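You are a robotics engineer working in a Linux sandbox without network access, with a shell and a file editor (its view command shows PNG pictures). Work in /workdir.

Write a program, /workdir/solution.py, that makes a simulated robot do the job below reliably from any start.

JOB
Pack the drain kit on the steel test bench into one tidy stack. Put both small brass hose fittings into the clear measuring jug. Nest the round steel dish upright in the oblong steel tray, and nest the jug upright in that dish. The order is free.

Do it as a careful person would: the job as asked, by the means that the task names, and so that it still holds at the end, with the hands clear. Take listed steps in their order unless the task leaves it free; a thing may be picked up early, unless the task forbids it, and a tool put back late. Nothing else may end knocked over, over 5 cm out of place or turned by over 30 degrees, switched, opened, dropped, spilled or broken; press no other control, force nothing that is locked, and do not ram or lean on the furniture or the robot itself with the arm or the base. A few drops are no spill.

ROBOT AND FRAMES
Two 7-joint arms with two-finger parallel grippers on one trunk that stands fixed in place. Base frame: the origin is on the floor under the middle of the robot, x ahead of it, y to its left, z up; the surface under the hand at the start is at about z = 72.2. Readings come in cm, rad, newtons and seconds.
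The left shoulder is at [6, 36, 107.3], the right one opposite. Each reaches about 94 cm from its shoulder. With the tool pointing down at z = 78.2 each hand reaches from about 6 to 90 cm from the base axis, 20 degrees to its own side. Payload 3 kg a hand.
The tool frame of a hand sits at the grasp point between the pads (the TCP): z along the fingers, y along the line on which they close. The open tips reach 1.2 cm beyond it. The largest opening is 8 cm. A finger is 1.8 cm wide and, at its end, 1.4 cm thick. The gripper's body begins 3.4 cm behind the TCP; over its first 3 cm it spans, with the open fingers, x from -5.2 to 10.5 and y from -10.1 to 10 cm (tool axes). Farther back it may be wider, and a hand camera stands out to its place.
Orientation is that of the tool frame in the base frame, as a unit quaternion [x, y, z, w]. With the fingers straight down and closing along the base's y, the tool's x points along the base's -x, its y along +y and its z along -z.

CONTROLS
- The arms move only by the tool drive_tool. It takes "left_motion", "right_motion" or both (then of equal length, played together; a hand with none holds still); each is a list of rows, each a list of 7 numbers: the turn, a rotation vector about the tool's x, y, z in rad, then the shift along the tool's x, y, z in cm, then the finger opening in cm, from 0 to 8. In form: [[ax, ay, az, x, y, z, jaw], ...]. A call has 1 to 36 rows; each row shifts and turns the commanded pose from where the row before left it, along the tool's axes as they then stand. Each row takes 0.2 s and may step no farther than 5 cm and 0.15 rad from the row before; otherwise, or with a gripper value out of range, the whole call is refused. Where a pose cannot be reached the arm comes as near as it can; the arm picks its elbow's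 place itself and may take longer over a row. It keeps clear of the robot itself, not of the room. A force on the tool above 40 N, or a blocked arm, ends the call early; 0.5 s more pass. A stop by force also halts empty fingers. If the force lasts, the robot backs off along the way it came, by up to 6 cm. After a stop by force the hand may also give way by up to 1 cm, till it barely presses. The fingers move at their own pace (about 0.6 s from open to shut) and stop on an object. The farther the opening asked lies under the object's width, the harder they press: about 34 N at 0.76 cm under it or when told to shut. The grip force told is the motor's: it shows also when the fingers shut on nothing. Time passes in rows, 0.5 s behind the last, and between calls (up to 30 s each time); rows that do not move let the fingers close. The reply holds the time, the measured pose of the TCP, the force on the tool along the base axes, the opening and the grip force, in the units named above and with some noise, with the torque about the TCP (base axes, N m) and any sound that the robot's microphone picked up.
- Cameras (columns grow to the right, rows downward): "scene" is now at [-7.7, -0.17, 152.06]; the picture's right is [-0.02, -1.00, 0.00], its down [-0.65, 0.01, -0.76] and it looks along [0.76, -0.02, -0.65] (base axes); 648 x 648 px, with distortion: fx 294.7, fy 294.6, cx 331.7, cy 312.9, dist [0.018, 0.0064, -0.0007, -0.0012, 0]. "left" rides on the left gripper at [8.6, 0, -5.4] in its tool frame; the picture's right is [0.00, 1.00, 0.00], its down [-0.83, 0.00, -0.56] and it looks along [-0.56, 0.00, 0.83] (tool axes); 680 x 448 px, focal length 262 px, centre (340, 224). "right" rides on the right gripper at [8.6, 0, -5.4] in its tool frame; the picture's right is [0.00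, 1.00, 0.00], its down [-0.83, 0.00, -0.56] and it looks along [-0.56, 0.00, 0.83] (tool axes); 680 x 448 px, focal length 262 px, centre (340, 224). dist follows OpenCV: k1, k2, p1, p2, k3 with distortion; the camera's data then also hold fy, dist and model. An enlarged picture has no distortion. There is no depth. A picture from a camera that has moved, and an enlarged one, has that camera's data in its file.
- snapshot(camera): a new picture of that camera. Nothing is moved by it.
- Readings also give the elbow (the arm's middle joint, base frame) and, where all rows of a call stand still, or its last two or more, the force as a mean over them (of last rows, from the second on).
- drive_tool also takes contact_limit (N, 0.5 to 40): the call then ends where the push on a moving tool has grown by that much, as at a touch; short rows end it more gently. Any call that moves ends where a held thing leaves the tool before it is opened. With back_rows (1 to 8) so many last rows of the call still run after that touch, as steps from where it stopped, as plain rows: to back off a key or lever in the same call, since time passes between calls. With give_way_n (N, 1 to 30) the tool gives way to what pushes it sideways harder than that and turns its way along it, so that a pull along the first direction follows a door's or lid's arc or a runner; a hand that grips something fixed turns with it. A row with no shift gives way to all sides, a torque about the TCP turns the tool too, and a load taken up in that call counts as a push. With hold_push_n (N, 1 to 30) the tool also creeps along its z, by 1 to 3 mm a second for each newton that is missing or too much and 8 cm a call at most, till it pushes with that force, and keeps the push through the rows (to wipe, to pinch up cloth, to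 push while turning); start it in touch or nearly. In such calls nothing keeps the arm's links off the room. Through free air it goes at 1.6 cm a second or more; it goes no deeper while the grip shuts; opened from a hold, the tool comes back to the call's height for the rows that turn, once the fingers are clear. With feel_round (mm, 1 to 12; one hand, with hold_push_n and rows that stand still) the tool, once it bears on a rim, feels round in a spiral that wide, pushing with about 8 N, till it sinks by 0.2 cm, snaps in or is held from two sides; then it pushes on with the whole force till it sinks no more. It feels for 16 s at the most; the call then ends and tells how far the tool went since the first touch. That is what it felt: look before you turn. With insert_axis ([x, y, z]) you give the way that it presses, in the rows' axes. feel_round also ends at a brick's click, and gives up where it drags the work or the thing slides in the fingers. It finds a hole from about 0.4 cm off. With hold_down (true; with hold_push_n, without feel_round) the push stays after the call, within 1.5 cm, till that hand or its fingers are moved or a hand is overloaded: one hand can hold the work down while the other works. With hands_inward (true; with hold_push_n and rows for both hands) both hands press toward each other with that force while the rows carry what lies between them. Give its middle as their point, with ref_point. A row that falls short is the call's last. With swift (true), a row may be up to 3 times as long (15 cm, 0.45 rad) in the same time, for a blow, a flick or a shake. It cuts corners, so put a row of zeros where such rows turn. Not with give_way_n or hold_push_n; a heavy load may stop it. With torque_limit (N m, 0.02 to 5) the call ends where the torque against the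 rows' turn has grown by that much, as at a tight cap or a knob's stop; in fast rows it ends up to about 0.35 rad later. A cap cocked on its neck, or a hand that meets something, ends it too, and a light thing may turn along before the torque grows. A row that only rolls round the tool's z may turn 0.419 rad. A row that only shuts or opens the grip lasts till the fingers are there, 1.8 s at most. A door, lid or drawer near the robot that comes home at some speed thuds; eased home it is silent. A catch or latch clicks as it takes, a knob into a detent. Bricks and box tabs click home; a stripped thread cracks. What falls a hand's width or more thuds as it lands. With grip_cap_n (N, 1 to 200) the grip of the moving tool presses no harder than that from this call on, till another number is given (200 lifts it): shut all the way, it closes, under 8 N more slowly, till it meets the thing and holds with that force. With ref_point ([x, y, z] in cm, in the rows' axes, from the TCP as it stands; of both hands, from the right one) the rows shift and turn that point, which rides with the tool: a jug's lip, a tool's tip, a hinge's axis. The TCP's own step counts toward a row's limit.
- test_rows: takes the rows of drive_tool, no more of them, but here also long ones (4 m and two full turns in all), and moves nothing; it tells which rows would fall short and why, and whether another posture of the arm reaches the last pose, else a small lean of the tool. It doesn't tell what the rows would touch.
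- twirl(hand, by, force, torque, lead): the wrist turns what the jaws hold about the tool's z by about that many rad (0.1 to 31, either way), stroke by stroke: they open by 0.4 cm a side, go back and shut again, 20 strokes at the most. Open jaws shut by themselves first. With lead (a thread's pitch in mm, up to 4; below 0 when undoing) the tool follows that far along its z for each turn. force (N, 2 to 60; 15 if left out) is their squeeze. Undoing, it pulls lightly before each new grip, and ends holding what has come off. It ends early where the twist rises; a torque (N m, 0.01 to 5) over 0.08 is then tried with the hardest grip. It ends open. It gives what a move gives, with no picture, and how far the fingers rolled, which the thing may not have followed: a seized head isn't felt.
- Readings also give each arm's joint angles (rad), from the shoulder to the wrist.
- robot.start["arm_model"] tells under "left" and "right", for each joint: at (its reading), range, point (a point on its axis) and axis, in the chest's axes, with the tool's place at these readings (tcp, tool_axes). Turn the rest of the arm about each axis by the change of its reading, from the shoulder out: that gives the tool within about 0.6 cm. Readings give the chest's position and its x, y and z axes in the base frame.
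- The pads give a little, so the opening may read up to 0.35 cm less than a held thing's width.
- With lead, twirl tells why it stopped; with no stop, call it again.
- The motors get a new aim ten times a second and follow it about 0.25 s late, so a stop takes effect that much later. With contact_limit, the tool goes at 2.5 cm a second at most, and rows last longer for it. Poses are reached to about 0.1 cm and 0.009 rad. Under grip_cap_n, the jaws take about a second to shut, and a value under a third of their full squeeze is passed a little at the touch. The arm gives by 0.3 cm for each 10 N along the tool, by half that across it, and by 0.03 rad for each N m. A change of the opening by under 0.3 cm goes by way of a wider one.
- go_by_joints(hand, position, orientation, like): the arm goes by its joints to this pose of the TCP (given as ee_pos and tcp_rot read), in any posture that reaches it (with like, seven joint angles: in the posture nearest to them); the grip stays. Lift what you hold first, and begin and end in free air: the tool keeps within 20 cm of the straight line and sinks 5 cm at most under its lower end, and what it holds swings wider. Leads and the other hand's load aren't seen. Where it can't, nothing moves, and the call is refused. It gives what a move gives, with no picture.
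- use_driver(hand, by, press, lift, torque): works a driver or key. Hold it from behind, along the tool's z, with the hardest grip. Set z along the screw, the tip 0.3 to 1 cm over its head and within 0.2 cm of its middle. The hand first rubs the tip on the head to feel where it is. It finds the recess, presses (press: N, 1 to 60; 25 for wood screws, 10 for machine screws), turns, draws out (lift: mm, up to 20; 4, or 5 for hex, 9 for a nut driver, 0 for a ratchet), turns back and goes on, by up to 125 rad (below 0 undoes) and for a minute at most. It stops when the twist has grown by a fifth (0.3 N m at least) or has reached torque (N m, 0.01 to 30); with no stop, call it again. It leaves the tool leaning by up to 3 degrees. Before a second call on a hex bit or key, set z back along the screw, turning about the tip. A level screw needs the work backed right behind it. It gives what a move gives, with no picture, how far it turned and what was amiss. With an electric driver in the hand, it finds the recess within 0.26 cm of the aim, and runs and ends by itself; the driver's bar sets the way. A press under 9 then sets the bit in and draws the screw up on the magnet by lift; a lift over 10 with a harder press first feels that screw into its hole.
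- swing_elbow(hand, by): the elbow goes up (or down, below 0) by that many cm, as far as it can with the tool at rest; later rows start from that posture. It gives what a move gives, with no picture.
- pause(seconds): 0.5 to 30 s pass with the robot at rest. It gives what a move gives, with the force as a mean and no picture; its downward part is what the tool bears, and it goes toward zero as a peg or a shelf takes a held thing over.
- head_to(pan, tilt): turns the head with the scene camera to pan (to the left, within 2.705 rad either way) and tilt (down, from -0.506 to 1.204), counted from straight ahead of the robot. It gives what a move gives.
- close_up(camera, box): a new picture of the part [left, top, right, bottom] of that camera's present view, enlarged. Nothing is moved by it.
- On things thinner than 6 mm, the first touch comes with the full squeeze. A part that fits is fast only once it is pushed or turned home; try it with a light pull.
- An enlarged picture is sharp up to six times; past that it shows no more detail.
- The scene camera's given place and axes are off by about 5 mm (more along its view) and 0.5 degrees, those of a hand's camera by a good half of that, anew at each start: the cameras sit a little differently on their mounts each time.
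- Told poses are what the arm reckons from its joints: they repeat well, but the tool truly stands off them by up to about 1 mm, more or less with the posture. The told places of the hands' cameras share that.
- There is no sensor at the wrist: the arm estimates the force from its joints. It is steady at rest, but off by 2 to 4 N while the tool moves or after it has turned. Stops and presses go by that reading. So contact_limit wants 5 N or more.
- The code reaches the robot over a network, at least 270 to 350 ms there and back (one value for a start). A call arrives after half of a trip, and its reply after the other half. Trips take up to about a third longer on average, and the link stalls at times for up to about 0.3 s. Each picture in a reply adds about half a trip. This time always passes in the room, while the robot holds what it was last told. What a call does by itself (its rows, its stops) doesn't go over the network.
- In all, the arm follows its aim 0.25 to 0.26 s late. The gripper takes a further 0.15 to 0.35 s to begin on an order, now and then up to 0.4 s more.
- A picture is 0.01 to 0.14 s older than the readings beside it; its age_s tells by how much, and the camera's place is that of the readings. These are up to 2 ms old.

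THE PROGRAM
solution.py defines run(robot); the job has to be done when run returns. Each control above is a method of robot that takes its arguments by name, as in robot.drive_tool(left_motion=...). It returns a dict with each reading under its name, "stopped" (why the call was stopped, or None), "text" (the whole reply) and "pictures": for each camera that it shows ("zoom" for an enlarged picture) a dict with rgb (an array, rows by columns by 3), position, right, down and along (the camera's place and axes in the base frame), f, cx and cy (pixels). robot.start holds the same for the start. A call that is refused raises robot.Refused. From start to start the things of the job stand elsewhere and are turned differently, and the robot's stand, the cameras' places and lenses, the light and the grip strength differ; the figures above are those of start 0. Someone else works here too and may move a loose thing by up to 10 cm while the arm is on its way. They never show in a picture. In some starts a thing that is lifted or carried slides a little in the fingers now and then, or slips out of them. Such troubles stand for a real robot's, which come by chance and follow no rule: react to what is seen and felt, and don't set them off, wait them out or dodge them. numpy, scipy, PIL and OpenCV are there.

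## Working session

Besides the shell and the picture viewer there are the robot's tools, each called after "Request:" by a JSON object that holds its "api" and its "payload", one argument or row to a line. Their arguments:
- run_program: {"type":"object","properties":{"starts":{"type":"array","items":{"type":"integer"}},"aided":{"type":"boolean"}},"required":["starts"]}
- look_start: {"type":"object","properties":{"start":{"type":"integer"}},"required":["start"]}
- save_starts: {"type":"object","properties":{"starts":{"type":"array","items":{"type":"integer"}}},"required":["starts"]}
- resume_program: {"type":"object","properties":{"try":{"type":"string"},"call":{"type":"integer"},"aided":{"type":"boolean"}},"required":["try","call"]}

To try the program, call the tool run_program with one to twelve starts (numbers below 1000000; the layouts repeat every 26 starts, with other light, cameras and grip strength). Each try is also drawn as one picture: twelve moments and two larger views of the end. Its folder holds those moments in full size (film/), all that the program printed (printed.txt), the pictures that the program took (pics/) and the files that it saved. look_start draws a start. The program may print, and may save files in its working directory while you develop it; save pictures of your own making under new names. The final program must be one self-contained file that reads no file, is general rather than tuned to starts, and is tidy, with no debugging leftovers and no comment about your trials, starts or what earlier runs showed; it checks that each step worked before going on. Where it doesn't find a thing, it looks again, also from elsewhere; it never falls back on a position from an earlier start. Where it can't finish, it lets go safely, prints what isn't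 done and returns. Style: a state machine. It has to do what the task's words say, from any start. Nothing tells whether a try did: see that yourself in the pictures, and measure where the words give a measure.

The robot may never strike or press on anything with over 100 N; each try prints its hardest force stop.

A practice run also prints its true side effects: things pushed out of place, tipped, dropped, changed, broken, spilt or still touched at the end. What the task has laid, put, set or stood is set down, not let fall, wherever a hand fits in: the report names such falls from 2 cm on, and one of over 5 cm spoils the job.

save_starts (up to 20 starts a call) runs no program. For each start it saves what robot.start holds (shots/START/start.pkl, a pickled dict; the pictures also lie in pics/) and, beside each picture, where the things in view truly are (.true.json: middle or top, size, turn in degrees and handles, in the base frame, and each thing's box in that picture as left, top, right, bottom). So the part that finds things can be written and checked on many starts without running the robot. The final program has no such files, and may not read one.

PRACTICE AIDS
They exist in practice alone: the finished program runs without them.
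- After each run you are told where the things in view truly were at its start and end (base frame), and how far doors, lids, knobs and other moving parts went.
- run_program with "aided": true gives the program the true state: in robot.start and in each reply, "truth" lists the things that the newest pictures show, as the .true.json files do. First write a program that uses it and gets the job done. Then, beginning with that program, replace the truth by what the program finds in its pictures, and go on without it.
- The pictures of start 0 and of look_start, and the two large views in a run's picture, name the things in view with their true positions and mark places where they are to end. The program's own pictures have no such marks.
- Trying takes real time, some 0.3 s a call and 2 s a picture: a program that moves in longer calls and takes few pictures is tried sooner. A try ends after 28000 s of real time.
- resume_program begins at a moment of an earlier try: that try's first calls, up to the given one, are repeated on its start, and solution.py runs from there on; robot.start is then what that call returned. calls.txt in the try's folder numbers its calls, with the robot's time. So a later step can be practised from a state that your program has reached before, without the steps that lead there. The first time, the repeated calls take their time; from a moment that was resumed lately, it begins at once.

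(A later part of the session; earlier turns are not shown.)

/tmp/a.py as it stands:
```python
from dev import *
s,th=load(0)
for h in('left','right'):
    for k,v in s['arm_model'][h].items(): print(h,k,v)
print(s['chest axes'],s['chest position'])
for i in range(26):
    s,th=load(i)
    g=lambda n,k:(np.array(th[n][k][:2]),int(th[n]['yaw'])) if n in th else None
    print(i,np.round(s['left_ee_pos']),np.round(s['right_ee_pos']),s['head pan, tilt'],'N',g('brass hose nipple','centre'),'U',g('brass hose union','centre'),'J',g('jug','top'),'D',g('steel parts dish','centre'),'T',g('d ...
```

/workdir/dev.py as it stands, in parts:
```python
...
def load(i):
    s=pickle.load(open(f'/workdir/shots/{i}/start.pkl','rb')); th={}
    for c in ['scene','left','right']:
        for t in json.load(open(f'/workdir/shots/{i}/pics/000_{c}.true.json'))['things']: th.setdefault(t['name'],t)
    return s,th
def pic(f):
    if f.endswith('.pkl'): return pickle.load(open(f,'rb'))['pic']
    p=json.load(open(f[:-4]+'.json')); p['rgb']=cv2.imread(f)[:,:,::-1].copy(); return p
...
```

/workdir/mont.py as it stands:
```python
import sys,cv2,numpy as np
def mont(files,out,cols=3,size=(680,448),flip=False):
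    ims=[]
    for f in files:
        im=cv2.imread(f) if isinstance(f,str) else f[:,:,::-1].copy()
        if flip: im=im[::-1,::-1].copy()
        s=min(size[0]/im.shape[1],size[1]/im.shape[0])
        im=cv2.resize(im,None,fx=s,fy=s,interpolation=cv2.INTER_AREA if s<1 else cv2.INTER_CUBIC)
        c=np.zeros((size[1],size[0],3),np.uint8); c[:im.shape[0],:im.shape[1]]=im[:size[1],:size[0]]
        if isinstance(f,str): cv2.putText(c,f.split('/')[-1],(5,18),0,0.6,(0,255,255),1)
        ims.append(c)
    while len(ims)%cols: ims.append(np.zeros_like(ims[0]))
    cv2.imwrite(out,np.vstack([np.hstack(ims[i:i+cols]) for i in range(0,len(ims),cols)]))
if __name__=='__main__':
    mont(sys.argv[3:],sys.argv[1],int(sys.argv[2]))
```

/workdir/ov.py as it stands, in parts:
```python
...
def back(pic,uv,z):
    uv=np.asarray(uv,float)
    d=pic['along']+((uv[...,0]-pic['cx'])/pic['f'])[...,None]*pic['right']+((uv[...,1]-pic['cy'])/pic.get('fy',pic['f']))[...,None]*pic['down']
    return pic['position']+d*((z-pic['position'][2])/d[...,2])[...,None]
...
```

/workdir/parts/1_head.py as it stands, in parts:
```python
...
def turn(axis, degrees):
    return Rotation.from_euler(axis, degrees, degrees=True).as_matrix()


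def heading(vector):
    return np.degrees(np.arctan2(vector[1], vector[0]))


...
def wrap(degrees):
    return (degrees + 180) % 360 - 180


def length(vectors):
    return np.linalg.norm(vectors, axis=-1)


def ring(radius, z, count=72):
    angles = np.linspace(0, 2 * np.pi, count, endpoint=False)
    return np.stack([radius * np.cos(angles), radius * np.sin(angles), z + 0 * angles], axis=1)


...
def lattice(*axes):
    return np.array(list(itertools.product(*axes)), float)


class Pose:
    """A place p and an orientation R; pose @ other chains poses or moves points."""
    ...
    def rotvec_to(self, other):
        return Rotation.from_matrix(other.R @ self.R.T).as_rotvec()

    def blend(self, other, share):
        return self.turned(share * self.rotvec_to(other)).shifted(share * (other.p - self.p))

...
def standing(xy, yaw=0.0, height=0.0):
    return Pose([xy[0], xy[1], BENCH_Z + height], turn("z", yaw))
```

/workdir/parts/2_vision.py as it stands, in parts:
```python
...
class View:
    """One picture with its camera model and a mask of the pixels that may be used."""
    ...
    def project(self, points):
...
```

```bash
cd /workdir && python3 /tmp/a.py | sed 's/array//g'
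```

```text
left at [0.13875, -0.33772, 0.13352, 2.38045, 0.04957, 1.09729, 0.24243]
left range [[-2.86234, 2.86234], [-1.72788, 1.72788], [-2.86234, 2.86234], [0.10472, 3.03687], [-2.86234, 2.86234], [-0.57596, 3.12414], [-3.64774, 2.07694]]
left point [[6.0, 36.0, 0.0], [6.0, 36.0, 0.0], [-4.37, 37.45, 29.82], [3.12, 35.29, 32.52], [39.84, 25.8, 22.32], [39.84, 25.8, 22.32], [48.37, 23.69, 11.61]]
left axis [[0.0, 0.0, -1.0], [0.1383, 0.9904, 0.0], [0.3281, -0.0458, -0.9435], [0.2616, 0.9642, 0.0441], [-0.8636, 0.2134, 0.4567], [0.2399, 0.9708, 0.0], [0.0007, -0.0002, 1.0]]
left slides [False, False, False, False, False, False, False]
left tcp [48.37, 23.69, 1.61]
left tool_axes [[-1.0, -0.0002, 0.0007], [-0.0002, 1.0, 0.0002], [-0.0007, 0.0002, -1.0]]
right at [0.26215, 0.00646, 0.07732, 1.88059, -0.00087, 1.25524, 0.33894]
right range [[-2.86234, 2.86234], [-1.72788, 1.72788], [-2.86234, 2.86234], [0.10472, 3.03687], [-2.86234, 2.86234], [-0.57596, 3.12414], [-3.64774, 2.07694]]
right point [[6.0, -36.0, 0.0], [6.0, -36.0, 0.0], [6.2, -35.95, 31.6], [13.98, -33.2, 31.55], [50.81, -20.19, 27.44], [50.81, -20.19, 27.44], [59.1, -17.26, 16.74]]
right axis [[0.0, 0.0, 1.0], [-0.2592, 0.9658, 0.0], [0.0062, 0.0017, 1.0], [-0.3331, 0.9429, 0.0005], [0.8961, 0.3167, -0.3111], [-0.3333, 0.9428, -0.0004], [-0.0005, -0.0006, -1.0]]
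right slides [False, False, False, False, False, False, False]
right tcp [59.09, -17.27, 6.74]
right tool_axes [[-1.0, -0.0009, 0.0005], [-0.0009, 1.0, -0.0006], [-0.0005, -0.0006, -1.0]]
[[1.0, -0.0002, 0.0], [0.0002, 1.0, 0.0], [0.0, 0.0, 1.0]] [0.01, 0.0, 107.31]
0 [ 48.  24. 109.] [ 59. -17. 114.] [-0.021, 0.714] N (([ 58.5, -46.9]), -159) U (([60.6, 14.2]), 102) J (([57. , -8.8]), -86) D (([80.8, 35.2]), 6) T (([83.9, 17.3]), 89)
1 [ 57.  14. 111.] [ 54. -40. 111.] [0.026, 0.833] N (([ 69. , -39.7]), -22) U (([64.9, -5.2]), 141) J (([ 67. , -25.5]), -90) D (([82.3, 13. ]), 83) T (([80. , -8.5]), -90)
2 [ 59.  32. 117.] [ 64. -16. 112.] [-0.021, 0.77] N (([ 66. , -37.1]), -134) U (([62.7, 14.7]), 87) J (([67.2, -7.2]), 177) D (([66.9, 31.7]), -16) T (([91.5, 21.9]), 175)
3 [ 42.  30. 111.] [ 56. -11. 118.] [0.07, 1.063] N (([ 42.2, -37. ]), 112) U (([33.8,  7.3]), -125) J (([ 33.7, -11.1]), -120) D (([36.9, 34.5]), 110) T (([58.7, 34.8]), 85)
4 [ 49.  17. 117.] [ 63. -27. 114.] [-0.059, 0.894] N (([ 71. , -39.3]), -87) U (([62. , -4.8]), -90) J (([ 62.3, -27.2]), 86) D (([86.8, 26.9]), -5) T (([90.4,  3.3]), 51)
5 [ 59.  37. 118.] [ 65. -17. 117.] [-0.082, 0.799] N (([ 57.5, -26.4]), 133) U (([50.6, 14.9]), 129) J (([57. , -4.3]), -90) D (([81.3, 39.2]), -55) T (([65.5, 14. ]), 73)
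6 [ 51.  32. 114.] [ 49. -21. 116.] [-0.012, 0.993] N (([ 67.3, -35.3]), 43) U (([52.4, 15. ]), 179) J (([ 51.9, -10.6]), -90) D (([57.7, 31.2]), -59) T (([81.6, 16.3]), 46)
7 [ 54.  21. 116.] [ 50. -21. 114.] [0.223, 0.707] N (([ 56.3, -24.6]), 149) U (([59.6,  5. ]), 29) J (([ 58.5, -12.7]), 88) D (([75.2, 33.2]), -30) T (([78.4,  5. ]), 103)
8 [ 53.  16. 117.] [ 51. -31. 113.] [-0.15, 0.675] N (([ 47.5, -46.1]), -98) U (([67. , -5.7]), 65) J (([ 52.3, -19.5]), -101) D (([52.2,  8.4]), 170) T (([83.9,  0. ]), 133)
9 [ 47.  31. 110.] [ 62.  -7. 113.] [0.098, 0.759] N (([ 55.3, -36.4]), -104) U (([60. , 19.9]), -145) J (([57.4, -1.2]), -35) D (([58.6, 42.3]), 34) T (([84.1, 28. ]), -13)
10 [ 55.  27. 110.] [ 62. -20. 109.] [0.009, 0.691] N (([ 53.5, -46.8]), 111) U (([62.6,  8.8]), 167) J (([ 60.2, -10.8]), 93) D (([64.7, 42.2]), -37) T (([83.1, 14.1]), -67)
11 [ 50.  21. 109.] [ 55. -17. 110.] [0.037, 0.698] N (([ 53.3, -34.8]), -86) U (([73.9, 15.9]), 51) J (([ 56.8, -16.5]), 14) D (([57. , 25.3]), -7) T (([88.3, 15.8]), 16)
12 [ 56.  31. 109.] [ 54. -13. 110.] [0.054, 0.775] N (([ 60.3, -19.5]), -150) U (([72.8, 13.3]), 175) J (([59.3, -2.9]), -105) D (([76.8, 39.5]), 74) T (([85.2, 16.6]), 170)
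13 [ 49.  30. 119.] [ 55. -19. 109.] [0.119, 0.895] N (([ 60.1, -34. ]), -142) U (([61.2, 22.4]), -180) J (([ 60.7, -11.3]), 98) D (([85.7, 40. ]), 103) T (([61.7, 33.9]), 98)
14 [ 53.  41. 113.] [ 41. -59. 110.] [0.192, 0.667] N (([ 79.5, -19.3]), 84) U (([69.7, 25. ]), 42) J (([ 63.3, -11. ]), -63) D (([66.9, 39.4]), 10) T (([87.5, 24.6]), -71)
15 [ 46.  26. 109.] [ 51. -16. 113.] [-0.091, 0.897] N (([ 62. , -32.4]), 116) U (([70. , 12.4]), -25) J (([67. , -2.9]), -90) D (([89.6, 33.8]), 177) T (([85.2, 17.1]), -88)
16 [ 47.  49. 110.] [ 33.   5. 118.] [0.609, 0.902] N (([75.2,  7.8]), -75) U (([33. , 48.3]), -112) J (([46.4, 36.5]), -45) D (([25.1, 75.2]), -77) T (([41.4, 62.8]), 151)
17 [ 51.  35. 109.] [ 66. -10. 114.] [0.141, 0.661] N (([ 49.8, -38.2]), 106) U (([53.3, 20.8]), 85) J (([53. , -3.7]), -50) D (([54.5, 39.2]), 15) T (([81.4, 26.3]), 112)
18 [ 59.  23. 113.] [ 56. -27. 117.] [-0.019, 0.773] N (([ 59.5, -37.4]), -137) U (([61.1,  6.9]), 85) J (([62. , -8.5]), -90) D (([64.2, 20.8]), -178) T (([85.7, 25.6]), -64)
19 [ 51.  22. 111.] [ 62. -15. 117.] [-0.063, 0.777] N (([ 55. , -48.3]), -117) U (([62.4, 11.7]), 3) J (([61.5, -7.1]), -173) D (([58.9, 32.5]), 107) T (([84.4, 20. ]), 42)
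20 [ 46.  28. 109.] [ 49. -20. 111.] [0.169, 0.761] N (([ 74.1, -26.7]), -35) U (([67., 14.]), 64) J (([ 63.3, -13.5]), 18) D (([86.3, 31.6]), 19) T (([85. , 12.5]), 81)
21 [ 47.  32. 109.] [ 58.  -8. 117.] [0.115, 0.892] N (([ 52.8, -26.3]), 55) U (([50.9, 22.3]), 44) J (([56.1, -4.7]), 88) D (([55.3, 35.7]), -108) T (([81.7, 27. ]), -76)
22 [ 45.  26. 116.] [ 57. -16. 111.] [0.101, 0.578] N (([ 69.1, -29.1]), -67) U (([62.5, 26.5]), 178) J (([64.3, -1.8]), 96) D (([82. , 37.9]), -46) T (([80. , 19.7]), -90)
23 [ 53.  30. 111.] [ 59. -24. 110.] [-0.044, 0.691] N (([ 45.2, -49.4]), -143) U (([47.9,  7.1]), 108) J (([ 46.4, -15.3]), 106) D (([54.3, 38.2]), 49) T (([71.4, 14.7]), -123)
24 [ 62.  27. 119.] [ 58. -32. 110.] [-0.04, 0.702] N (([ 59.3, -50.8]), -23) U (([72.8,  4.3]), 87) J (([ 61. , -29.4]), 95) D (([76.4, 37.4]), -79) T (([90.4,  5.1]), -107)
25 [ 46.  31. 110.] [ 52. -10. 110.] [-0.077, 0.778] N (([ 65.1, -23. ]), 117) U (([56.2, 20.4]), -154) J (([56.4, -2.4]), -100) D (([81.3, 39.7]), 37) T (([82.1, 15.5]), 82)
```

```bash
cd /workdir && cat > /tmp/b.py <<'E'
from dev import *
ims=[pic(f'runs/003_start18/{n}.pkl')['rgb'][::-1,::-1] for n in('z_ni','z_un','z_jug1','z_dish1','l1','r1')]
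mont(ims,'v/a.png',3,(560,448))
E
python3 /tmp/b.py
```

```text
(no output)
```

View /workdir/v/a.png

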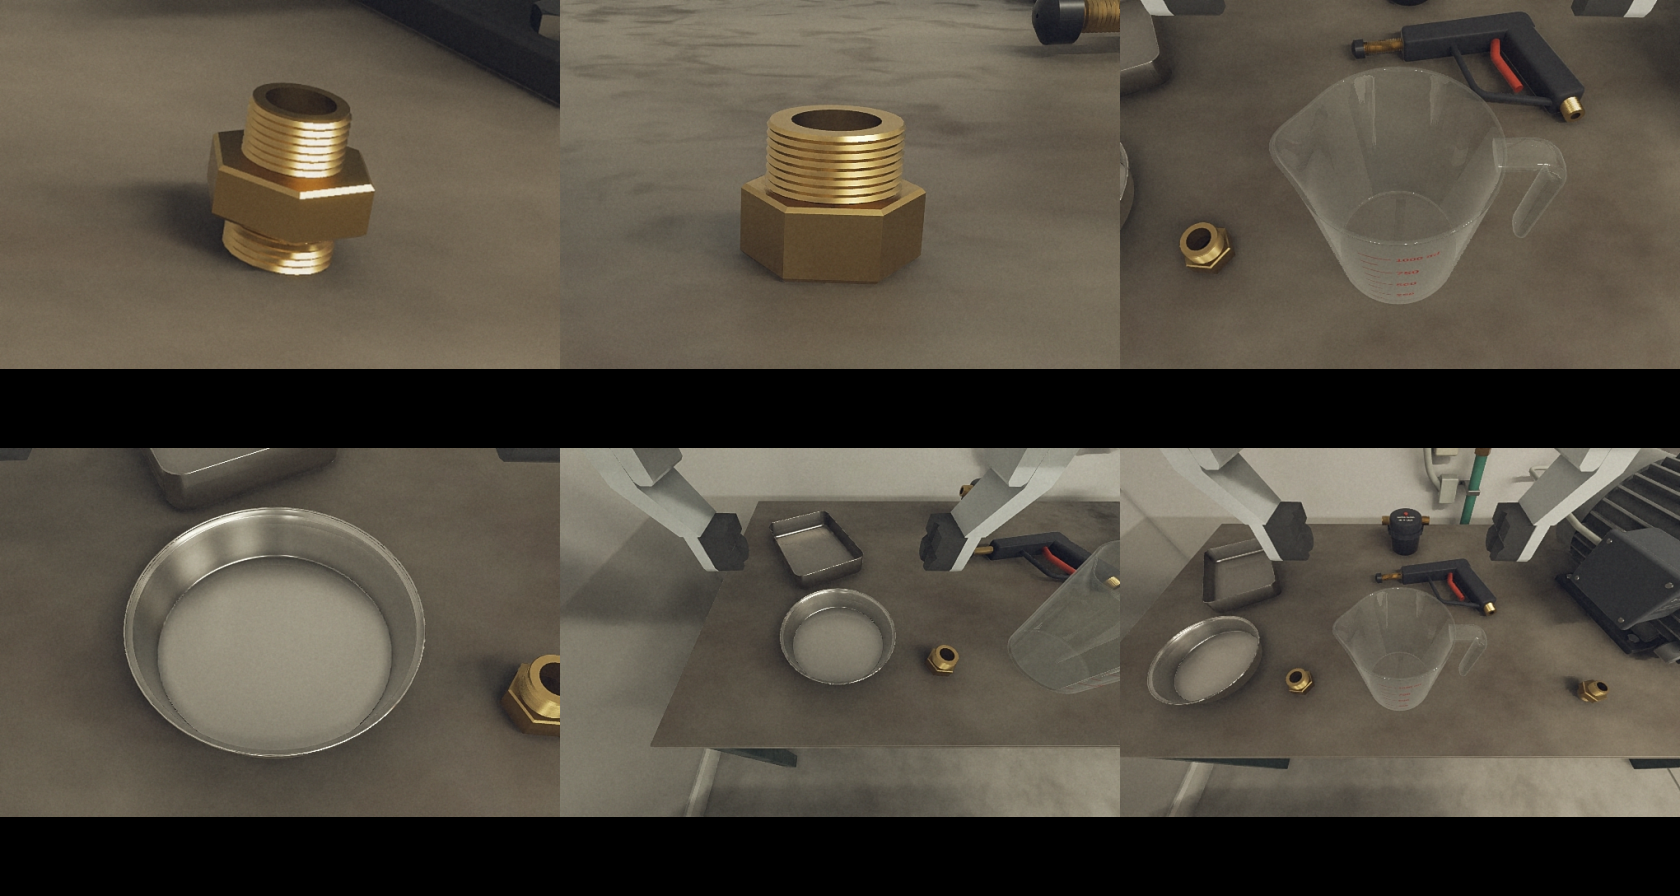

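```bash
cd /workdir && cat > parts/4_arm.py <<'E'


# ---------------------------------------------------------------- the robot

class Mishap(Exception):
    """A step did not go as planned."""


def pointing(yaw, pitch=0.0, roll=0.0):
    """Tool axes: fingers down, camera behind them as seen along yaw; pitch leans the tips ahead, roll to the left."""
    return turn("z", yaw) @ turn("y", -pitch) @ turn("x", roll) @ np.diag([-1.0, 1.0, -1.0])


def finger_boxes(jaw):
    right = np.array([[[-0.9, 0, -1.0], [0.9, 1.5, 1.2]], [[-0.9, 0, -3.6], [0.9, 2.6, -1.0]]]) + [0, jaw / 2, 0]
    return np.concatenate([right, np.sort(right * [1, -1, 1], axis=1)])


def hand_boxes(jaw):
    """The hand as boxes in the tool frame, each by its low and its high corner."""
    return np.concatenate([finger_boxes(jaw), [[[-2.4, -10.2, -7], [2.4, 10.2, -3.5]],
                                               [[-3.1, -10.2, -11], [3.1, 10.2, -7]],
                                               [[-5.2, -1.7, -8.1], [0, 1.7, -4.3]],
                                               [[0, -1.6, -9], [10.4, 1.6, -4.8]],
                                               [[-4.5, -4.5, -30], [4.5, 4.5, -11]],
                                               [[-4, 0, -15.5], [4, 9, -11]]]])


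def corners(box):
    return lattice(*np.transpose(box))


def filled(box, spacing):
    return lattice(*(np.linspace(low, high, int(np.ceil((high - low) / spacing)) + 1) for low, high in zip(*box)))


class Chain:
    """The joints of one arm."""

    def __init__(self, start, side):
        model = start["arm_model"][side]
        chest = Pose(start["chest position"], np.transpose(start["chest axes"]))
        self.rest, self.limits = np.array(model["at"]), np.array(model["range"])
        self.points, self.axes = chest @ model["point"], model["axis"] @ chest.R.T
        self.tool = chest @ Pose(model["tcp"], np.transpose(model["tool_axes"]))
        self.shoulder = self.points[0]

    def forward(self, angles):
        """For rows of joint angles: the joints' places and axes, and the tool's place and orientation."""
        p, R = np.zeros((len(angles), 3)), np.tile(np.eye(3), (len(angles), 1, 1))
        places, axes = [], []
        for point, axis, change in zip(self.points, self.axes, (angles - self.rest).T):
            places.append(p + R @ point)
            axes.append(R @ axis)
            R = Rotation.from_rotvec(axes[-1] * change[:, None]).as_matrix() @ R
            p = places[-1] - R @ point
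        return np.stack(places, axis=1), np.stack(axes, axis=1), p + R @ self.tool.p, R @ self.tool.R

    def solve(self, poses):
        """Elbow-up joint angles for each pose, and the strain of that posture (infinite where out of reach)."""
        places, frames = np.array([pose.p for pose in poses]), np.array([pose.R for pose in poses])
        low, high = self.limits.T
        middle = (low + high) / 2
        angles = np.tile([0, 0.3, 0, 1.7, 0, 1.0, middle[6]], (len(poses), 1))
        angles[:, 0] = np.radians(heading((places - self.shoulder).T)) * np.sign(self.axes[0, 2])
        upright = np.diag([0, 0, 100.0, 0, 0, 0, 0])
        for _ in range(40):
            joints, axes, p, R = self.forward(angles)
            miss = np.hstack([places - p, 30 * Rotation.from_matrix(frames @ R.transpose(0, 2, 1)).as_rotvec()])
            effect = np.concatenate([np.cross(axes, p[:, None] - joints), 30 * axes], axis=2)
            step = np.linalg.solve(effect @ effect.transpose(0, 2, 1) + upright + 10 * np.eye(7),
                                   effect @ miss[..., None] - (angles @ upright)[..., None])[..., 0]
            angles = angles + step / np.maximum(1, length(step)[:, None] / 0.5)
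            angles[:, 6] = middle[6] + np.radians(wrap(np.degrees(angles[:, 6] - middle[6])))
            angles[:, :6] = np.clip(angles[:, :6], low[:6], high[:6])
        spare = np.minimum(angles - low, high - angles).min(axis=1)
        bend = np.minimum(angles[:, 3] - 0.45, angles[:, 5])
        strain = (np.maximum(0, 0.6 - spare) / 0.3) ** 2 + (np.maximum(0, 0.6 - bend) / 0.3) ** 2
        return angles, np.where((length(miss) < 0.1) & (spare > 0.1) & (bend > 0.1), strain, np.inf)

    def bearing(self, pose):
        """The tool's yaw, counted on through the range that the wrist can turn without winding back."""
        outward = heading(pose.p - self.shoulder)
        middle = np.degrees(self.limits[6].mean()) * np.sign(self.axes[0, 2]) * -1
        return outward + middle + wrap(Pose(R=pose.R @ pointing(0)).yaw - outward - middle)


class Link:
    """Passes calls on to the robot and keeps the latest readings."""

    def __init__(self, robot):
        self.robot, self.readings = robot, dict(robot.start)

    def call(self, control, **arguments):
        try:
            reply = getattr(self.robot, control)(**arguments)
        except self.robot.Refused as refusal:
            raise Mishap(f"{control} was refused: {refusal}") from refusal
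        self.readings.update(reply)
        return reply


class Arm:
    STEP, TURN, ROWS = 4.5, 0.13, 36

    def __init__(self, link, side):
        self.link, self.side = link, side
        self.chain = Chain(link.readings, side)
        self.jaw = 8.0
        self.home = Pose([25, 46 * np.sign(self.chain.shoulder[1]), 108], pointing(0))

    def reading(self, name):
        return np.array(self.link.readings[f"{self.side}_{name}"], float)

    @property
    def pose(self):
        return Pose(self.reading("ee_pos"), Rotation.from_quat(self.reading("tcp_rot")).as_matrix())

    @property
    def gap(self):
        return float(self.reading("finger_gap"))

    def solids(self):
        """The arm as it stands, as convex solids."""
        joints = self.chain.forward(self.reading("joint angles")[None])[0][0]
        ball = np.vstack([ring(7.5 * np.cos(a), 7.5 * np.sin(a), 8) for a in (-1.1, -0.4, 0.4, 1.1)])
        return ([self.pose @ corners(box) for box in hand_boxes(self.gap)]
                + [np.vstack([a + ball, b + ball]) for a, b in zip(joints[1:], joints[2:])])

    def drive(self, rows, **options):
        for first in range(0, len(rows), self.ROWS):
            motion = {f"{self.side}_motion": np.array(rows[first:first + self.ROWS], float).tolist()}
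            stopped = self.link.call("drive_tool", **motion, **options)["stopped"]
            if stopped:
                raise Mishap(f"the {self.side} arm stopped: {stopped}")

    def move(self, *waypoints, step=STEP, **options):
        """Straight from one pose to the next, by at most step cm in a row."""
        rows, here = [], self.pose
        for goal in waypoints:
            spin = here.R.T @ here.rotvec_to(goal)
            count = int(max(length(goal.p - here.p) / step, length(spin) / min(self.TURN, 0.05 * step))) + 1
            rows += [[*spin / count, *(goal.p - here.p) / count @ here.blend(goal, k / count).R, self.jaw]
                     for k in range(count)]
            here = goal
        self.drive(rows, **options)
        if length(self.pose.p - here.p) > 0.8 or length(self.pose.rotvec_to(here)) > 0.07:
            raise Mishap(f"the {self.side} arm fell short")

    def swing(self, goal):
        """Through free air by the joints, into the elbow-up posture."""
        self.link.call("go_by_joints", hand=self.side, position=goal.p.tolist(),
                       orientation=Rotation.from_matrix(goal.R).as_quat().tolist(),
                       like=self.chain.solve([goal])[0][0].tolist())

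    def set_jaw(self, opening):
        self.jaw = opening
        self.drive([[0, 0, 0, 0, 0, 0, opening]])
E
cat > /tmp/a.py <<'E'
from dev import *
s,th=load(0)
for side in('left','right'):
    c=Chain(s,side); sg=np.sign(c.shoulder[1])
    ps=[Pose([60,sg*36,80],pointing(y)) for y in range(-180,180,30)]+[Pose([25,sg*46,108],pointing(0)),Pose([84,sg*20,88],pointing(0)),Pose([84,sg*20,88],pointing(0,25))]
    t=time.time(); q,st=c.solve(ps); print(time.time()-t)
    for p,a,b in zip(ps,q,st): print(side,round(Pose(R=p.R@pointing(0)).yaw),a,round(b,2),round(c.bearing(p)))
E
python3 /tmp/a.py
```

```text
0.09328913688659668
left -180 [-0.    0.46 -0.    2.24 -0.    0.44 -3.14] 0.39 -180
left -150 [-0.    0.46  0.    2.24 -0.    0.44 -2.62] 0.29 -150
left -120 [-0.    0.46 -0.    2.24 -0.    0.44 -2.09] 0.29 -120
left -90 [-0.    0.46 -0.    2.24 -0.    0.44 -1.57] 0.29 -90
left -60 [-0.    0.46  0.    2.24 -0.    0.44 -1.05] 0.29 -60
left -30 [-0.    0.46 -0.    2.24 -0.    0.44 -0.52] 0.29 -30
left 0 [-0.    0.46 -0.    2.24 -0.    0.44  0.  ] 0.29 0
left 30 [-0.    0.46 -0.    2.24 -0.    0.44  0.52] 0.29 30
left 60 [-0.    0.46  0.    2.24 -0.    0.44  1.05] 0.29 60
left 90 [-0.    0.46  0.    2.24 -0.    0.44  1.57] 0.39 90
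left 120 [-0.    0.46  0.    2.24 -0.    0.44  2.09] inf 120
left 150 [-0.    0.46 -0.    2.24 -0.    0.44 -3.67] inf -210
left 0 [-0.49 -1.2  -0.    2.93  0.    1.42 -0.49] 2.66 0
left 0 [ 0.2   1.1   0.    0.82 -0.    1.22  0.2 ] 0.58 0
left 0 [ 0.2   0.83  0.    1.46 -0.21  0.43  0.38] 0.33 0
0.07728314399719238
right -180 [ 0.    0.46  0.    2.24  0.    0.44 -3.14] 0.39 180
right -150 [ 0.    0.46  0.    2.24  0.    0.44 -3.67] inf 210
right -120 [ 0.    0.46 -0.    2.24  0.    0.44  2.09] inf -120
right -90 [ 0.    0.46 -0.    2.24  0.    0.44  1.57] 0.39 -90
right -60 [ 0.    0.46 -0.    2.24  0.    0.44  1.05] 0.29 -60
right -30 [ 0.    0.46 -0.    2.24  0.    0.44  0.52] 0.29 -30
right 0 [0.   0.46 0.   2.24 0.   0.44 0.  ] 0.29 0
right 30 [ 0.    0.46  0.    2.24  0.    0.44 -0.52] 0.29 30
right 60 [ 0.    0.46 -0.    2.24  0.    0.44 -1.05] 0.29 60
right 90 [ 0.    0.46 -0.    2.24  0.    0.44 -1.57] 0.29 90
right 120 [ 0.    0.46  0.    2.24  0.    0.44 -2.09] 0.29 120
right 150 [ 0.    0.46 -0.    2.24  0.    0.44 -2.62] 0.29 150
right 0 [-0.48 -1.2   0.    2.93  0.    1.42 -0.48] 2.66 0
right 0 [0.2  1.1  0.   0.82 0.   1.22 0.2 ] 0.6 0
right 0 [ 0.2   0.83  0.    1.46 -0.21  0.43  0.37] 0.33 0
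```

```bash
cd /workdir && python3 - <<'E'
import re
s=open('parts/4_arm.py').read()
a=s.index("        upright = np.diag"); b=s.index("    def bearing")
s=s[:a]+'''        for rounds_left in range(40, 0, -1):
            joints, axes, p, R = self.forward(angles)
            miss = np.hstack([places - p, 30 * Rotation.from_matrix(frames @ R.transpose(0, 2, 1)).as_rotvec()])
            effect = np.concatenate([np.cross(axes, p[:, None] - joints), 30 * axes], axis=2).transpose(0, 2, 1)
            untwist = -(angles * [0, 0, 0.5, 0, 0.15, 0, 0] * (rounds_left > 6))[..., None]
            pull = np.linalg.solve(effect @ effect.transpose(0, 2, 1) + 10 * np.eye(6), miss[..., None] - effect @ untwist)
            step = (untwist + effect.transpose(0, 2, 1) @ pull)[..., 0]
            angles = angles + step / np.maximum(1, length(step)[:, None] / 0.5)
            angles[:, 6] = middle[6] + np.radians(wrap(np.degrees(angles[:, 6] - middle[6])))
            angles[:, :6] = np.clip(angles[:, :6], low[:6], high[:6])
        spare = np.minimum(np.minimum(angles - low, high - angles).min(axis=1), angles[:, 3] - 0.5)
        strain = (np.maximum(0, 0.6 - spare) / 0.3) ** 2 + angles[:, 2] ** 2 + 0.3 * angles[:, 4] ** 2
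        return angles, np.where((length(miss) < 0.1) & (spare > 0.1), strain, np.inf)

'''+s[b:]
s=s.replace("middle = np.degrees(self.limits[6].mean()) * np.sign(self.axes[0, 2]) * -1","middle = -np.degrees(self.limits[6].mean()) * np.sign(self.axes[0, 2])")
s=s.replace("Pose([25, 46 * np.sign(self.chain.shoulder[1]), 108]","Pose([30, 47 * np.sign(self.chain.shoulder[1]), 112]")
open('parts/4_arm.py','w').write(s)
E
cat > /tmp/a.py <<'E'
from dev import *
s,th=load(0)
for side in('left',):
    c=Chain(s,side); sg=np.sign(c.shoulder[1])
    L=[((30,47,112),0,0,0)]+[((60,36,76),0,p,r) for p in(-20,0,25,40) for r in(0,15)]+[((x,20,88),0,p,0) for x in(80,84,88) for p in(0,25)]+[((33,7,74.5),0,p,0) for p in(-20,0,30)]
    ps=[Pose(p,pointing(*a)) for p,*a in L]
    t=time.time(); q,st=c.solve(ps); print(time.time()-t)
    for p,a,b in zip(L,q,st): print(side,p,a,round(b,2))
E
python3 /tmp/a.py
```

```text
0.08509135246276855
left ((30, 47, 112), 0, 0, 0) [-0.43 -0.98  0.    2.74  0.    1.38 -0.43] 1.02
left ((60, 36, 76), 0, -20, 0) [-0.    0.66 -0.    1.94 -0.    0.89 -0.  ] 0.0
left ((60, 36, 76), 0, -20, 15) [ 0.12  0.68 -0.06  1.93 -0.25  0.92  0.21] 0.02
left ((60, 36, 76), 0, 0, 0) [ 0.    0.56 -0.    2.22  0.    0.36 -0.  ] 0.0
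left ((60, 36, 76), 0, 0, 15) [ 0.19  0.58 -0.16  2.19 -0.43  0.43  0.45] 0.08
left ((60, 36, 76), 0, 25, 0) [-0.    0.62  0.    2.42  0.   -0.33 -0.  ] 1.39
left ((60, 36, 76), 0, 25, 15) [ 0.61  0.71 -0.42  2.38  0.46 -0.26 -0.08] 1.14
left ((60, 36, 76), 0, 40, 0) [-0.    0.74  0.    2.45  0.   -0.58 -0.  ] inf
left ((60, 36, 76), 0, 40, 15) [ 0.44  0.79 -0.23  2.41  0.48 -0.58 -0.05] inf
left ((80, 20, 88), 0, 0, 0) [ 0.21  0.88 -0.    1.22 -0.    1.04  0.21] 0.0
left ((80, 20, 88), 0, 25, 0) [ 0.28  0.72 -0.07  1.67 -0.15  0.33  0.37] 0.01
left ((84, 20, 88), 0, 0, 0) [ 0.2   1.1  -0.    0.82 -0.    1.22  0.2 ] 0.87
left ((84, 20, 88), 0, 25, 0) [ 0.25  0.83 -0.06  1.47 -0.13  0.42  0.33] 0.01
left ((88, 20, 88), 0, 0, 0) [ 0.19  1.36 -0.    0.36  0.    1.38  0.19] inf
left ((88, 20, 88), 0, 25, 0) [ 0.23  0.97 -0.04  1.21 -0.11  0.54  0.29] 0.01
left ((33, 7, 74.5), 0, -20, 0) [0.66 0.43 0.11 2.5  0.41 0.5  0.38] 0.1
left ((33, 7, 74.5), 0, 0, 0) [ 0.82  0.41 -0.    2.67  0.01  0.06  0.82] 0.6
left ((33, 7, 74.5), 0, 30, 0) [ 1.58  0.67 -0.34  2.71  0.74 -0.45  0.61] 2.74
```

```bash
cd /workdir && cat > exp6.py <<'E'

def run(robot):
    link=Link(robot); arms=[Arm(link,s) for s in('left','right')]
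    out={}
    def snap(cam,name,**kw):
        r=link.call('close_up',camera=cam,**kw) if kw else link.call('snapshot',camera=cam)
        p=r['pictures']['zoom' if kw else cam]
        out[name]={'pic':p,'r':{k:v for k,v in link.readings.items() if k not in('pictures',)}}
        return View(p)
    for a in arms: a.swing(a.home)
    v=snap('scene','scene')
    b=BEN[min(BEN,key=lambda k:length(np.array(k)-robot.start['left_ee_pos']-np.array(robot.start['right_ee_pos'])))]
    b=standing(b[:2],b[2])
    px=v.project(b@lattice((0,45),(-35,76),(0,12)))
    lo,hi=np.clip(px.min(0),0,647),np.clip(px.max(0),0,647)
    snap('scene','zoom',box=[int(x) for x in(*lo,*hi)])
    for a,y in zip(arms,(45,-3)):
        g=b@Pose([4,y,38],pointing(0,0))
        a.swing(g); print(a.pose.p-g.p,a.reading('joint angles'))
        snap(a.side,a.side)
    import pickle; pickle.dump(out,open('survey.pkl','wb'))
E
cat > /tmp/a.py <<'E'
from dev import *
B=pickle.load(open('bench.pkl','rb'))
for i in range(46):
    p,R=B[i]; b=Pose(p,R); s,th=load(i)
    print(i,(b@[13.7,-24.4,0])[:2],round(b.yaw),th.get('motor shaft',{}).get('pivot'),[k for k in th if k not in('brass hose nipple','jug','brass hose union','steel parts dish','drip tray','measuring jug','parts dish')])
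E
python3 /tmp/a.py
```

```text
0 [ 64.35 -58.14] 0 None []
1 [ 69.03 -58.09] 0 [70.0, -58.8, 83.4] ['motor shaft']
2 [ 69.52 -38.42] 0 [70.0, -38.8, 83.4] ['motor shaft']
3 [ 45.9  -12.56] 0 None ['steel drip tray', 'black spray gun']
4 [ 69.57 -52.96] 0 [70.0, -53.8, 83.4] ['motor shaft']
5 [ 59.42 -23.1 ] 0 [60.0, -38.8, 83.4] ['speed dial of the drive', 'stop key of the drive', 'motor shaft', 'drive isolator']
6 [ 59.87 -57.79] 0 None []
7 [ 64.69 -53.99] 0 None []
8 [ 59.73 -52.49] 0 [60.0, -58.8, 83.4] ['motor shaft']
9 [ 64.12 -48.  ] 0 None ['drive isolator']
10 [ 64.77 -49.11] 0 [65.0, -48.8, 83.4] ['motor shaft', 'black spray gun']
11 [ 64.18 -53.27] 0 None []
12 [ 64.82 -48.45] 0 None []
13 [ 64.46 -51.05] 0 [65.0, -53.8, 83.4] ['motor shaft']
14 [ 69.38 -53.33] 0 [70.0, -53.8, 83.4] ['motor shaft']
15 [ 69.41 -56.45] 0 None []
16 [62.52 30.02] 45 None ['steel drip tray', 'black spray gun', 'black filter housing']
17 [ 60.15 -53.  ] 0 None ['black spray gun']
18 [ 64.44 -58.68] 0 None []
19 [ 65.03 -58.52] 0 None ['drive isolator']
20 [ 69.06 -58.21] 0 None []
21 [ 59.27 -48.05] 0 None ['drive isolator']
22 [ 69.42 -53.43] 0 None []
23 [ 55.91 -47.7 ] 0 [50.0, -48.8, 83.4] ['black spray gun', 'motor shaft', 'drive isolator', 'black filter housing', 'steel drip tray']
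24 [ 61.07 -25.98] -1 [70.0, -53.8, 83.4] ['motor shaft']
25 [ 64.21 -48.58] 0 None []
26 [ 64.28 -58.37] 0 None []
27 [ 69.59 -58.58] 0 [70.0, -58.8, 83.4] ['motor shaft']
28 [ 69.83 -37.22] 0 [70.0, -38.8, 83.4] ['motor shaft']
29 [100.4 -12.7] 0 None ['steel drip tray', 'black filter housing', 'run key of the drive']
30 [ 69.58 -53.28] 0 [70.0, -53.8, 83.4] ['motor shaft']
31 [ 59.29 -23.9 ] 0 [60.0, -38.8, 83.4] ['motor shaft', 'black spray gun']
32 [ 59.96 -58.67] 0 None ['drive isolator', 'black spray gun']
33 [ 64.37 -53.54] 0 None ['drive isolator']
34 [ 59.91 -58.27] 0 [60.0, -58.8, 83.4] ['motor shaft']
35 [ 65.02 -48.31] 0 [65.0, -48.8, 83.4] ['motor shaft', 'black spray gun', 'drive isolator']
36 [ 64.8  -48.69] 0 [65.0, -48.8, 83.4] ['motor shaft', 'steel drip tray']
37 [ 64.15 -52.89] -1 [65.0, -53.8, 83.4] ['motor shaft', 'black spray gun']
38 [ 64.61 -49.03] 0 None ['drive isolator']
39 [ 64.66 -53.25] 0 None ['steel drip tray', 'black spray gun']
40 [ 69.77 -52.44] 0 None []
41 [ 68.75 -57.27] 0 None []
42 [80.15 11.48] 45 None ['steel drip tray']
43 [ 60.08 -53.02] 0 None ['black spray gun']
44 [ 65.12 -58.34] 0 None ['drive isolator', 'black spray gun']
45 [ 64.24 -58.41] 0 None []
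```

```bash
cd /workdir && cat >> dev.py <<'E'
SS=[(65,-58.8),(70,-58.8),(70,-38.8),(45,-48.8),(70,-53.8),(60,-38.8),(60,-58.8),(65,-53.8),(60,-58.8),(65,-48.8),(65,-48.8),(65,-53.8),(65,-48.8),(65,-53.8),(70,-53.8),(70,-58.8),(80.5,11.5),(60,-53.8),(65,-58.8),(65,-58.8),(70,-58.8),(60,-48.8),(70,-53.8),(50,-48.8),(70,-53.8),(65,-48.8)]
def true_bench(i):
    i%=26; return standing(SS[i],45 if i==16 else 0)@Pose([-13.7,24.4,0])
E
cat > /tmp/a.py <<'E'
from dev import *
B={}
for i in range(46):
    s,th=load(i); b=true_bench(i)
    B[tuple(round(float(x),2) for x in np.array(s['left_ee_pos'])+s['right_ee_pos'])]=(round(float(b.p[0]),1),round(float(b.p[1]),1),round(b.yaw))
open('solution.py','w').write(src+'\nBEN='+repr(B)+'\n'+open('exp6.py').read())
E
python3 /tmp/a.py
```

```text
(no output)
```

Request:
{"api": "run_program", "payload": {
  "starts": [3,16],
  "aided": true
}}

```text
start 3: the program ran to its end; ended at 12 s after 8 calls; force stops 0; side effects: none; picture: runs/019_start3/film.png
truly, at the start (base frame, cm): brass hose nipple middle [42.2, -37.0, 73.9], turned 112.0 degrees; jug top [33.7, -11.1, 72.6], turned -120.0 degrees; brass hose union middle [33.8, 7.3, 73.7], turned -125.0 degrees; steel parts dish middle [36.9, 34.5, 74.3], turned 110.0 degrees; drip tray top [58.7, 34.8, 72.6], turned 85.0 degrees; measuring jug middle [33.0, -12.4, 79.4], turned -120.0 degrees; parts dish top [36.9, 34.5, 73.6], turned 110.0 degrees; steel drip tray middle [58.7, 34.8, 73.9], turned 85.0 degrees; black spray gun middle [55.3, -6.8, 73.8], turned -80.0 degrees
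truly, at the end (base frame, cm): brass hose nipple middle [42.2, -37.0, 73.9], turned 112.0 degrees; jug top [33.7, -11.1, 72.6], turned -120.0 degrees; brass hose union middle [33.8, 7.3, 73.7], turned -125.0 degrees; steel parts dish middle [36.9, 34.5, 74.3], turned 110.0 degrees; drip tray top [58.7, 34.8, 72.6], turned 85.0 degrees; measuring jug middle [33.0, -12.4, 79.4], turned -120.0 degrees; parts dish top [36.9, 34.5, 73.6], turned 110.0 degrees; motor shaft middle [37.8, -59.4, 83.5], turned to 0.0 degrees (shut 0.0, open 360.0)
truly, parts that move: motor shaft turns from 0 (shut) to 360 (open) degrees: 0 at the start, 0 to 0 on the way, 0 at the end
[-0.01  0.    0.02] [ 0.466 -0.717  0.016  2.642  0.01   1.216  0.475]
[-0.01  0.07 -0.06] [ 0.272 -0.812  0.016  2.7    0.007  1.257  0.283]

start 16: the program ran to its end; ended at 14 s after 8 calls; force stops 0; side effects: none; picture: runs/019_start16/film.png
truly, at the start (base frame, cm): brass hose nipple middle [75.2, 7.8, 73.9], turned -75.0 degrees; jug top [46.4, 36.5, 72.6], turned -45.0 degrees; brass hose union middle [33.0, 48.3, 73.7], turned -112.0 degrees; steel parts dish middle [25.1, 75.2, 74.3], turned -77.0 degrees; drip tray top [41.4, 62.8, 72.6], turned 151.0 degrees; measuring jug middle [47.4, 35.5, 79.4], turned -45.0 degrees; steel drip tray middle [41.4, 62.8, 73.9], turned 151.0 degrees; black spray gun middle [64.1, 44.6, 73.8], turned -35.0 degrees; black filter housing middle [72.1, 60.3, 76.6], turned -45.0 degrees
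truly, at the end (base frame, cm): brass hose nipple middle [75.2, 7.8, 73.9], turned -75.0 degrees; jug top [46.4, 36.5, 72.6], turned -45.0 degrees; brass hose union middle [33.0, 48.3, 73.7], turned -112.0 degrees; steel parts dish middle [25.1, 75.2, 74.3], turned -77.0 degrees; drip tray top [41.4, 62.8, 72.6], turned 151.0 degrees; measuring jug middle [47.4, 35.5, 79.4], turned -45.0 degrees; parts dish top [25.1, 75.2, 73.6], turned -77.0 degrees; motor shaft middle [79.3, 9.5, 83.5], turned to 0.0 degrees (shut 0.0, open 360.0); steel drip tray middle [41.4, 62.8, 73.9], turned 151.0 degrees
truly, parts that move: motor shaft turns from 0 (shut) to 360 (open) degrees: 0 at the start, 0 to 0 on the way, 0 at the end
[-0.00862197 -0.00823228  0.01      ] [-7.640e-01 -1.009e+00  0.000e+00  2.796e+00  2.000e-03  1.356e+00
  2.400e-02]
[ 0.00025253 -0.02710678  0.03      ] [ 0.78   0.922  0.096  0.578 -0.073  1.646  0.052]
```

```bash
cd /workdir && sed -i 's/(70,-38.8),(45,-48.8)/(70,-38.8),(40,-58.8)/' dev.py && cat > /tmp/b.py <<'E'
from dev import *
ims=[]
for r in('019_start3','019_start16'):
    d=pickle.load(open(f'runs/{r}/survey.pkl','rb'))
    for k in('scene','zoom','left','right'):
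        im=d[k]['pic']['rgb']; print(im.shape); ims.append(im[::-1,::-1] if k in('left','right') else im)
mont(ims,'v/a.png',4,(500,500))
E
python3 /tmp/b.py
```

```text
(648, 648, 3)
(648, 648, 3)
(448, 680, 3)
(448, 680, 3)
(648, 648, 3)
(648, 648, 3)
(448, 680, 3)
(448, 680, 3)
```

View /workdir/v/a.png

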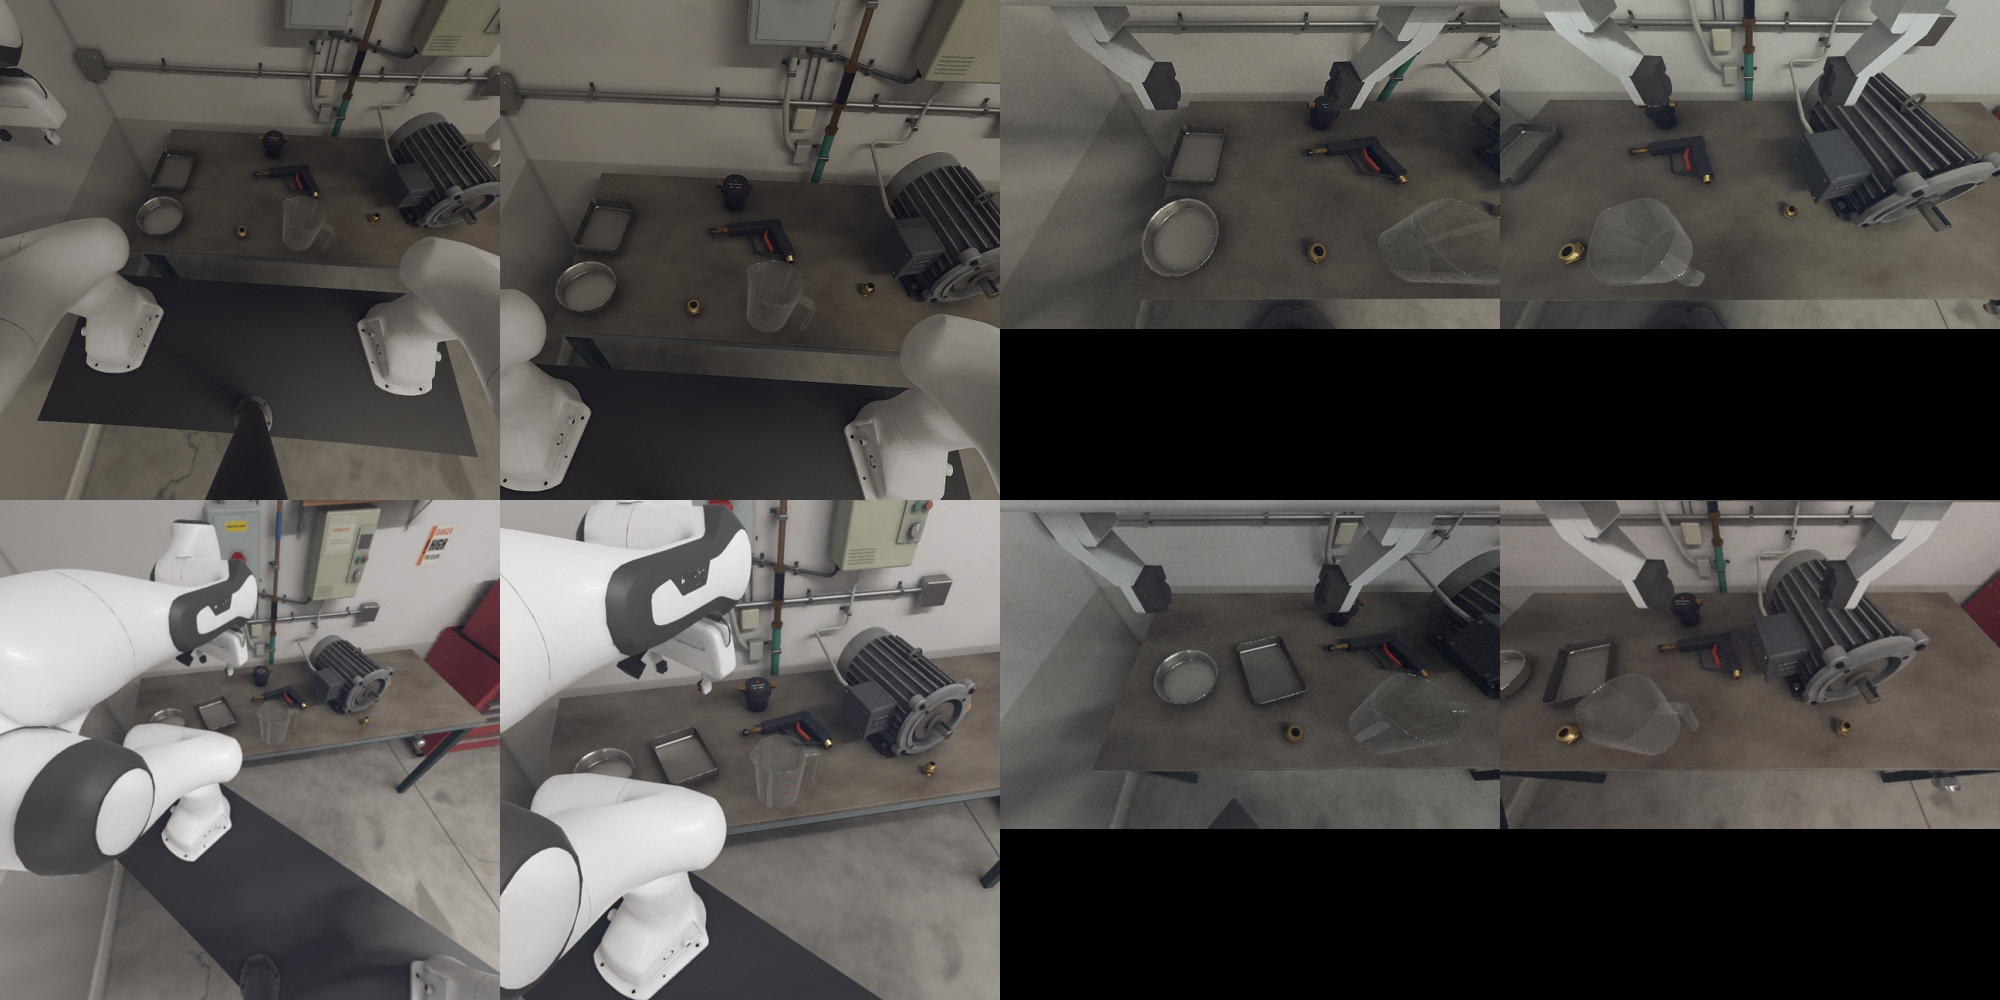

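```bash
cd /workdir && cat > /tmp/a.py <<'E'
from dev import *
B={}
for i in range(46):
    s,th=load(i); b=true_bench(i)
    B[tuple(round(float(x),2) for x in np.array(s['left_ee_pos'])+s['right_ee_pos'])]=(round(float(b.p[0]),1),round(float(b.p[1]),1),round(b.yaw))
open('solution.py','w').write(src+'\nBEN='+repr(B)+'\n'+open('exp6.py').read().replace("; print(a.pose.p-g.p,a.reading('joint angles'))",""))
E
python3 /tmp/a.py
```

```text
(no output)
```

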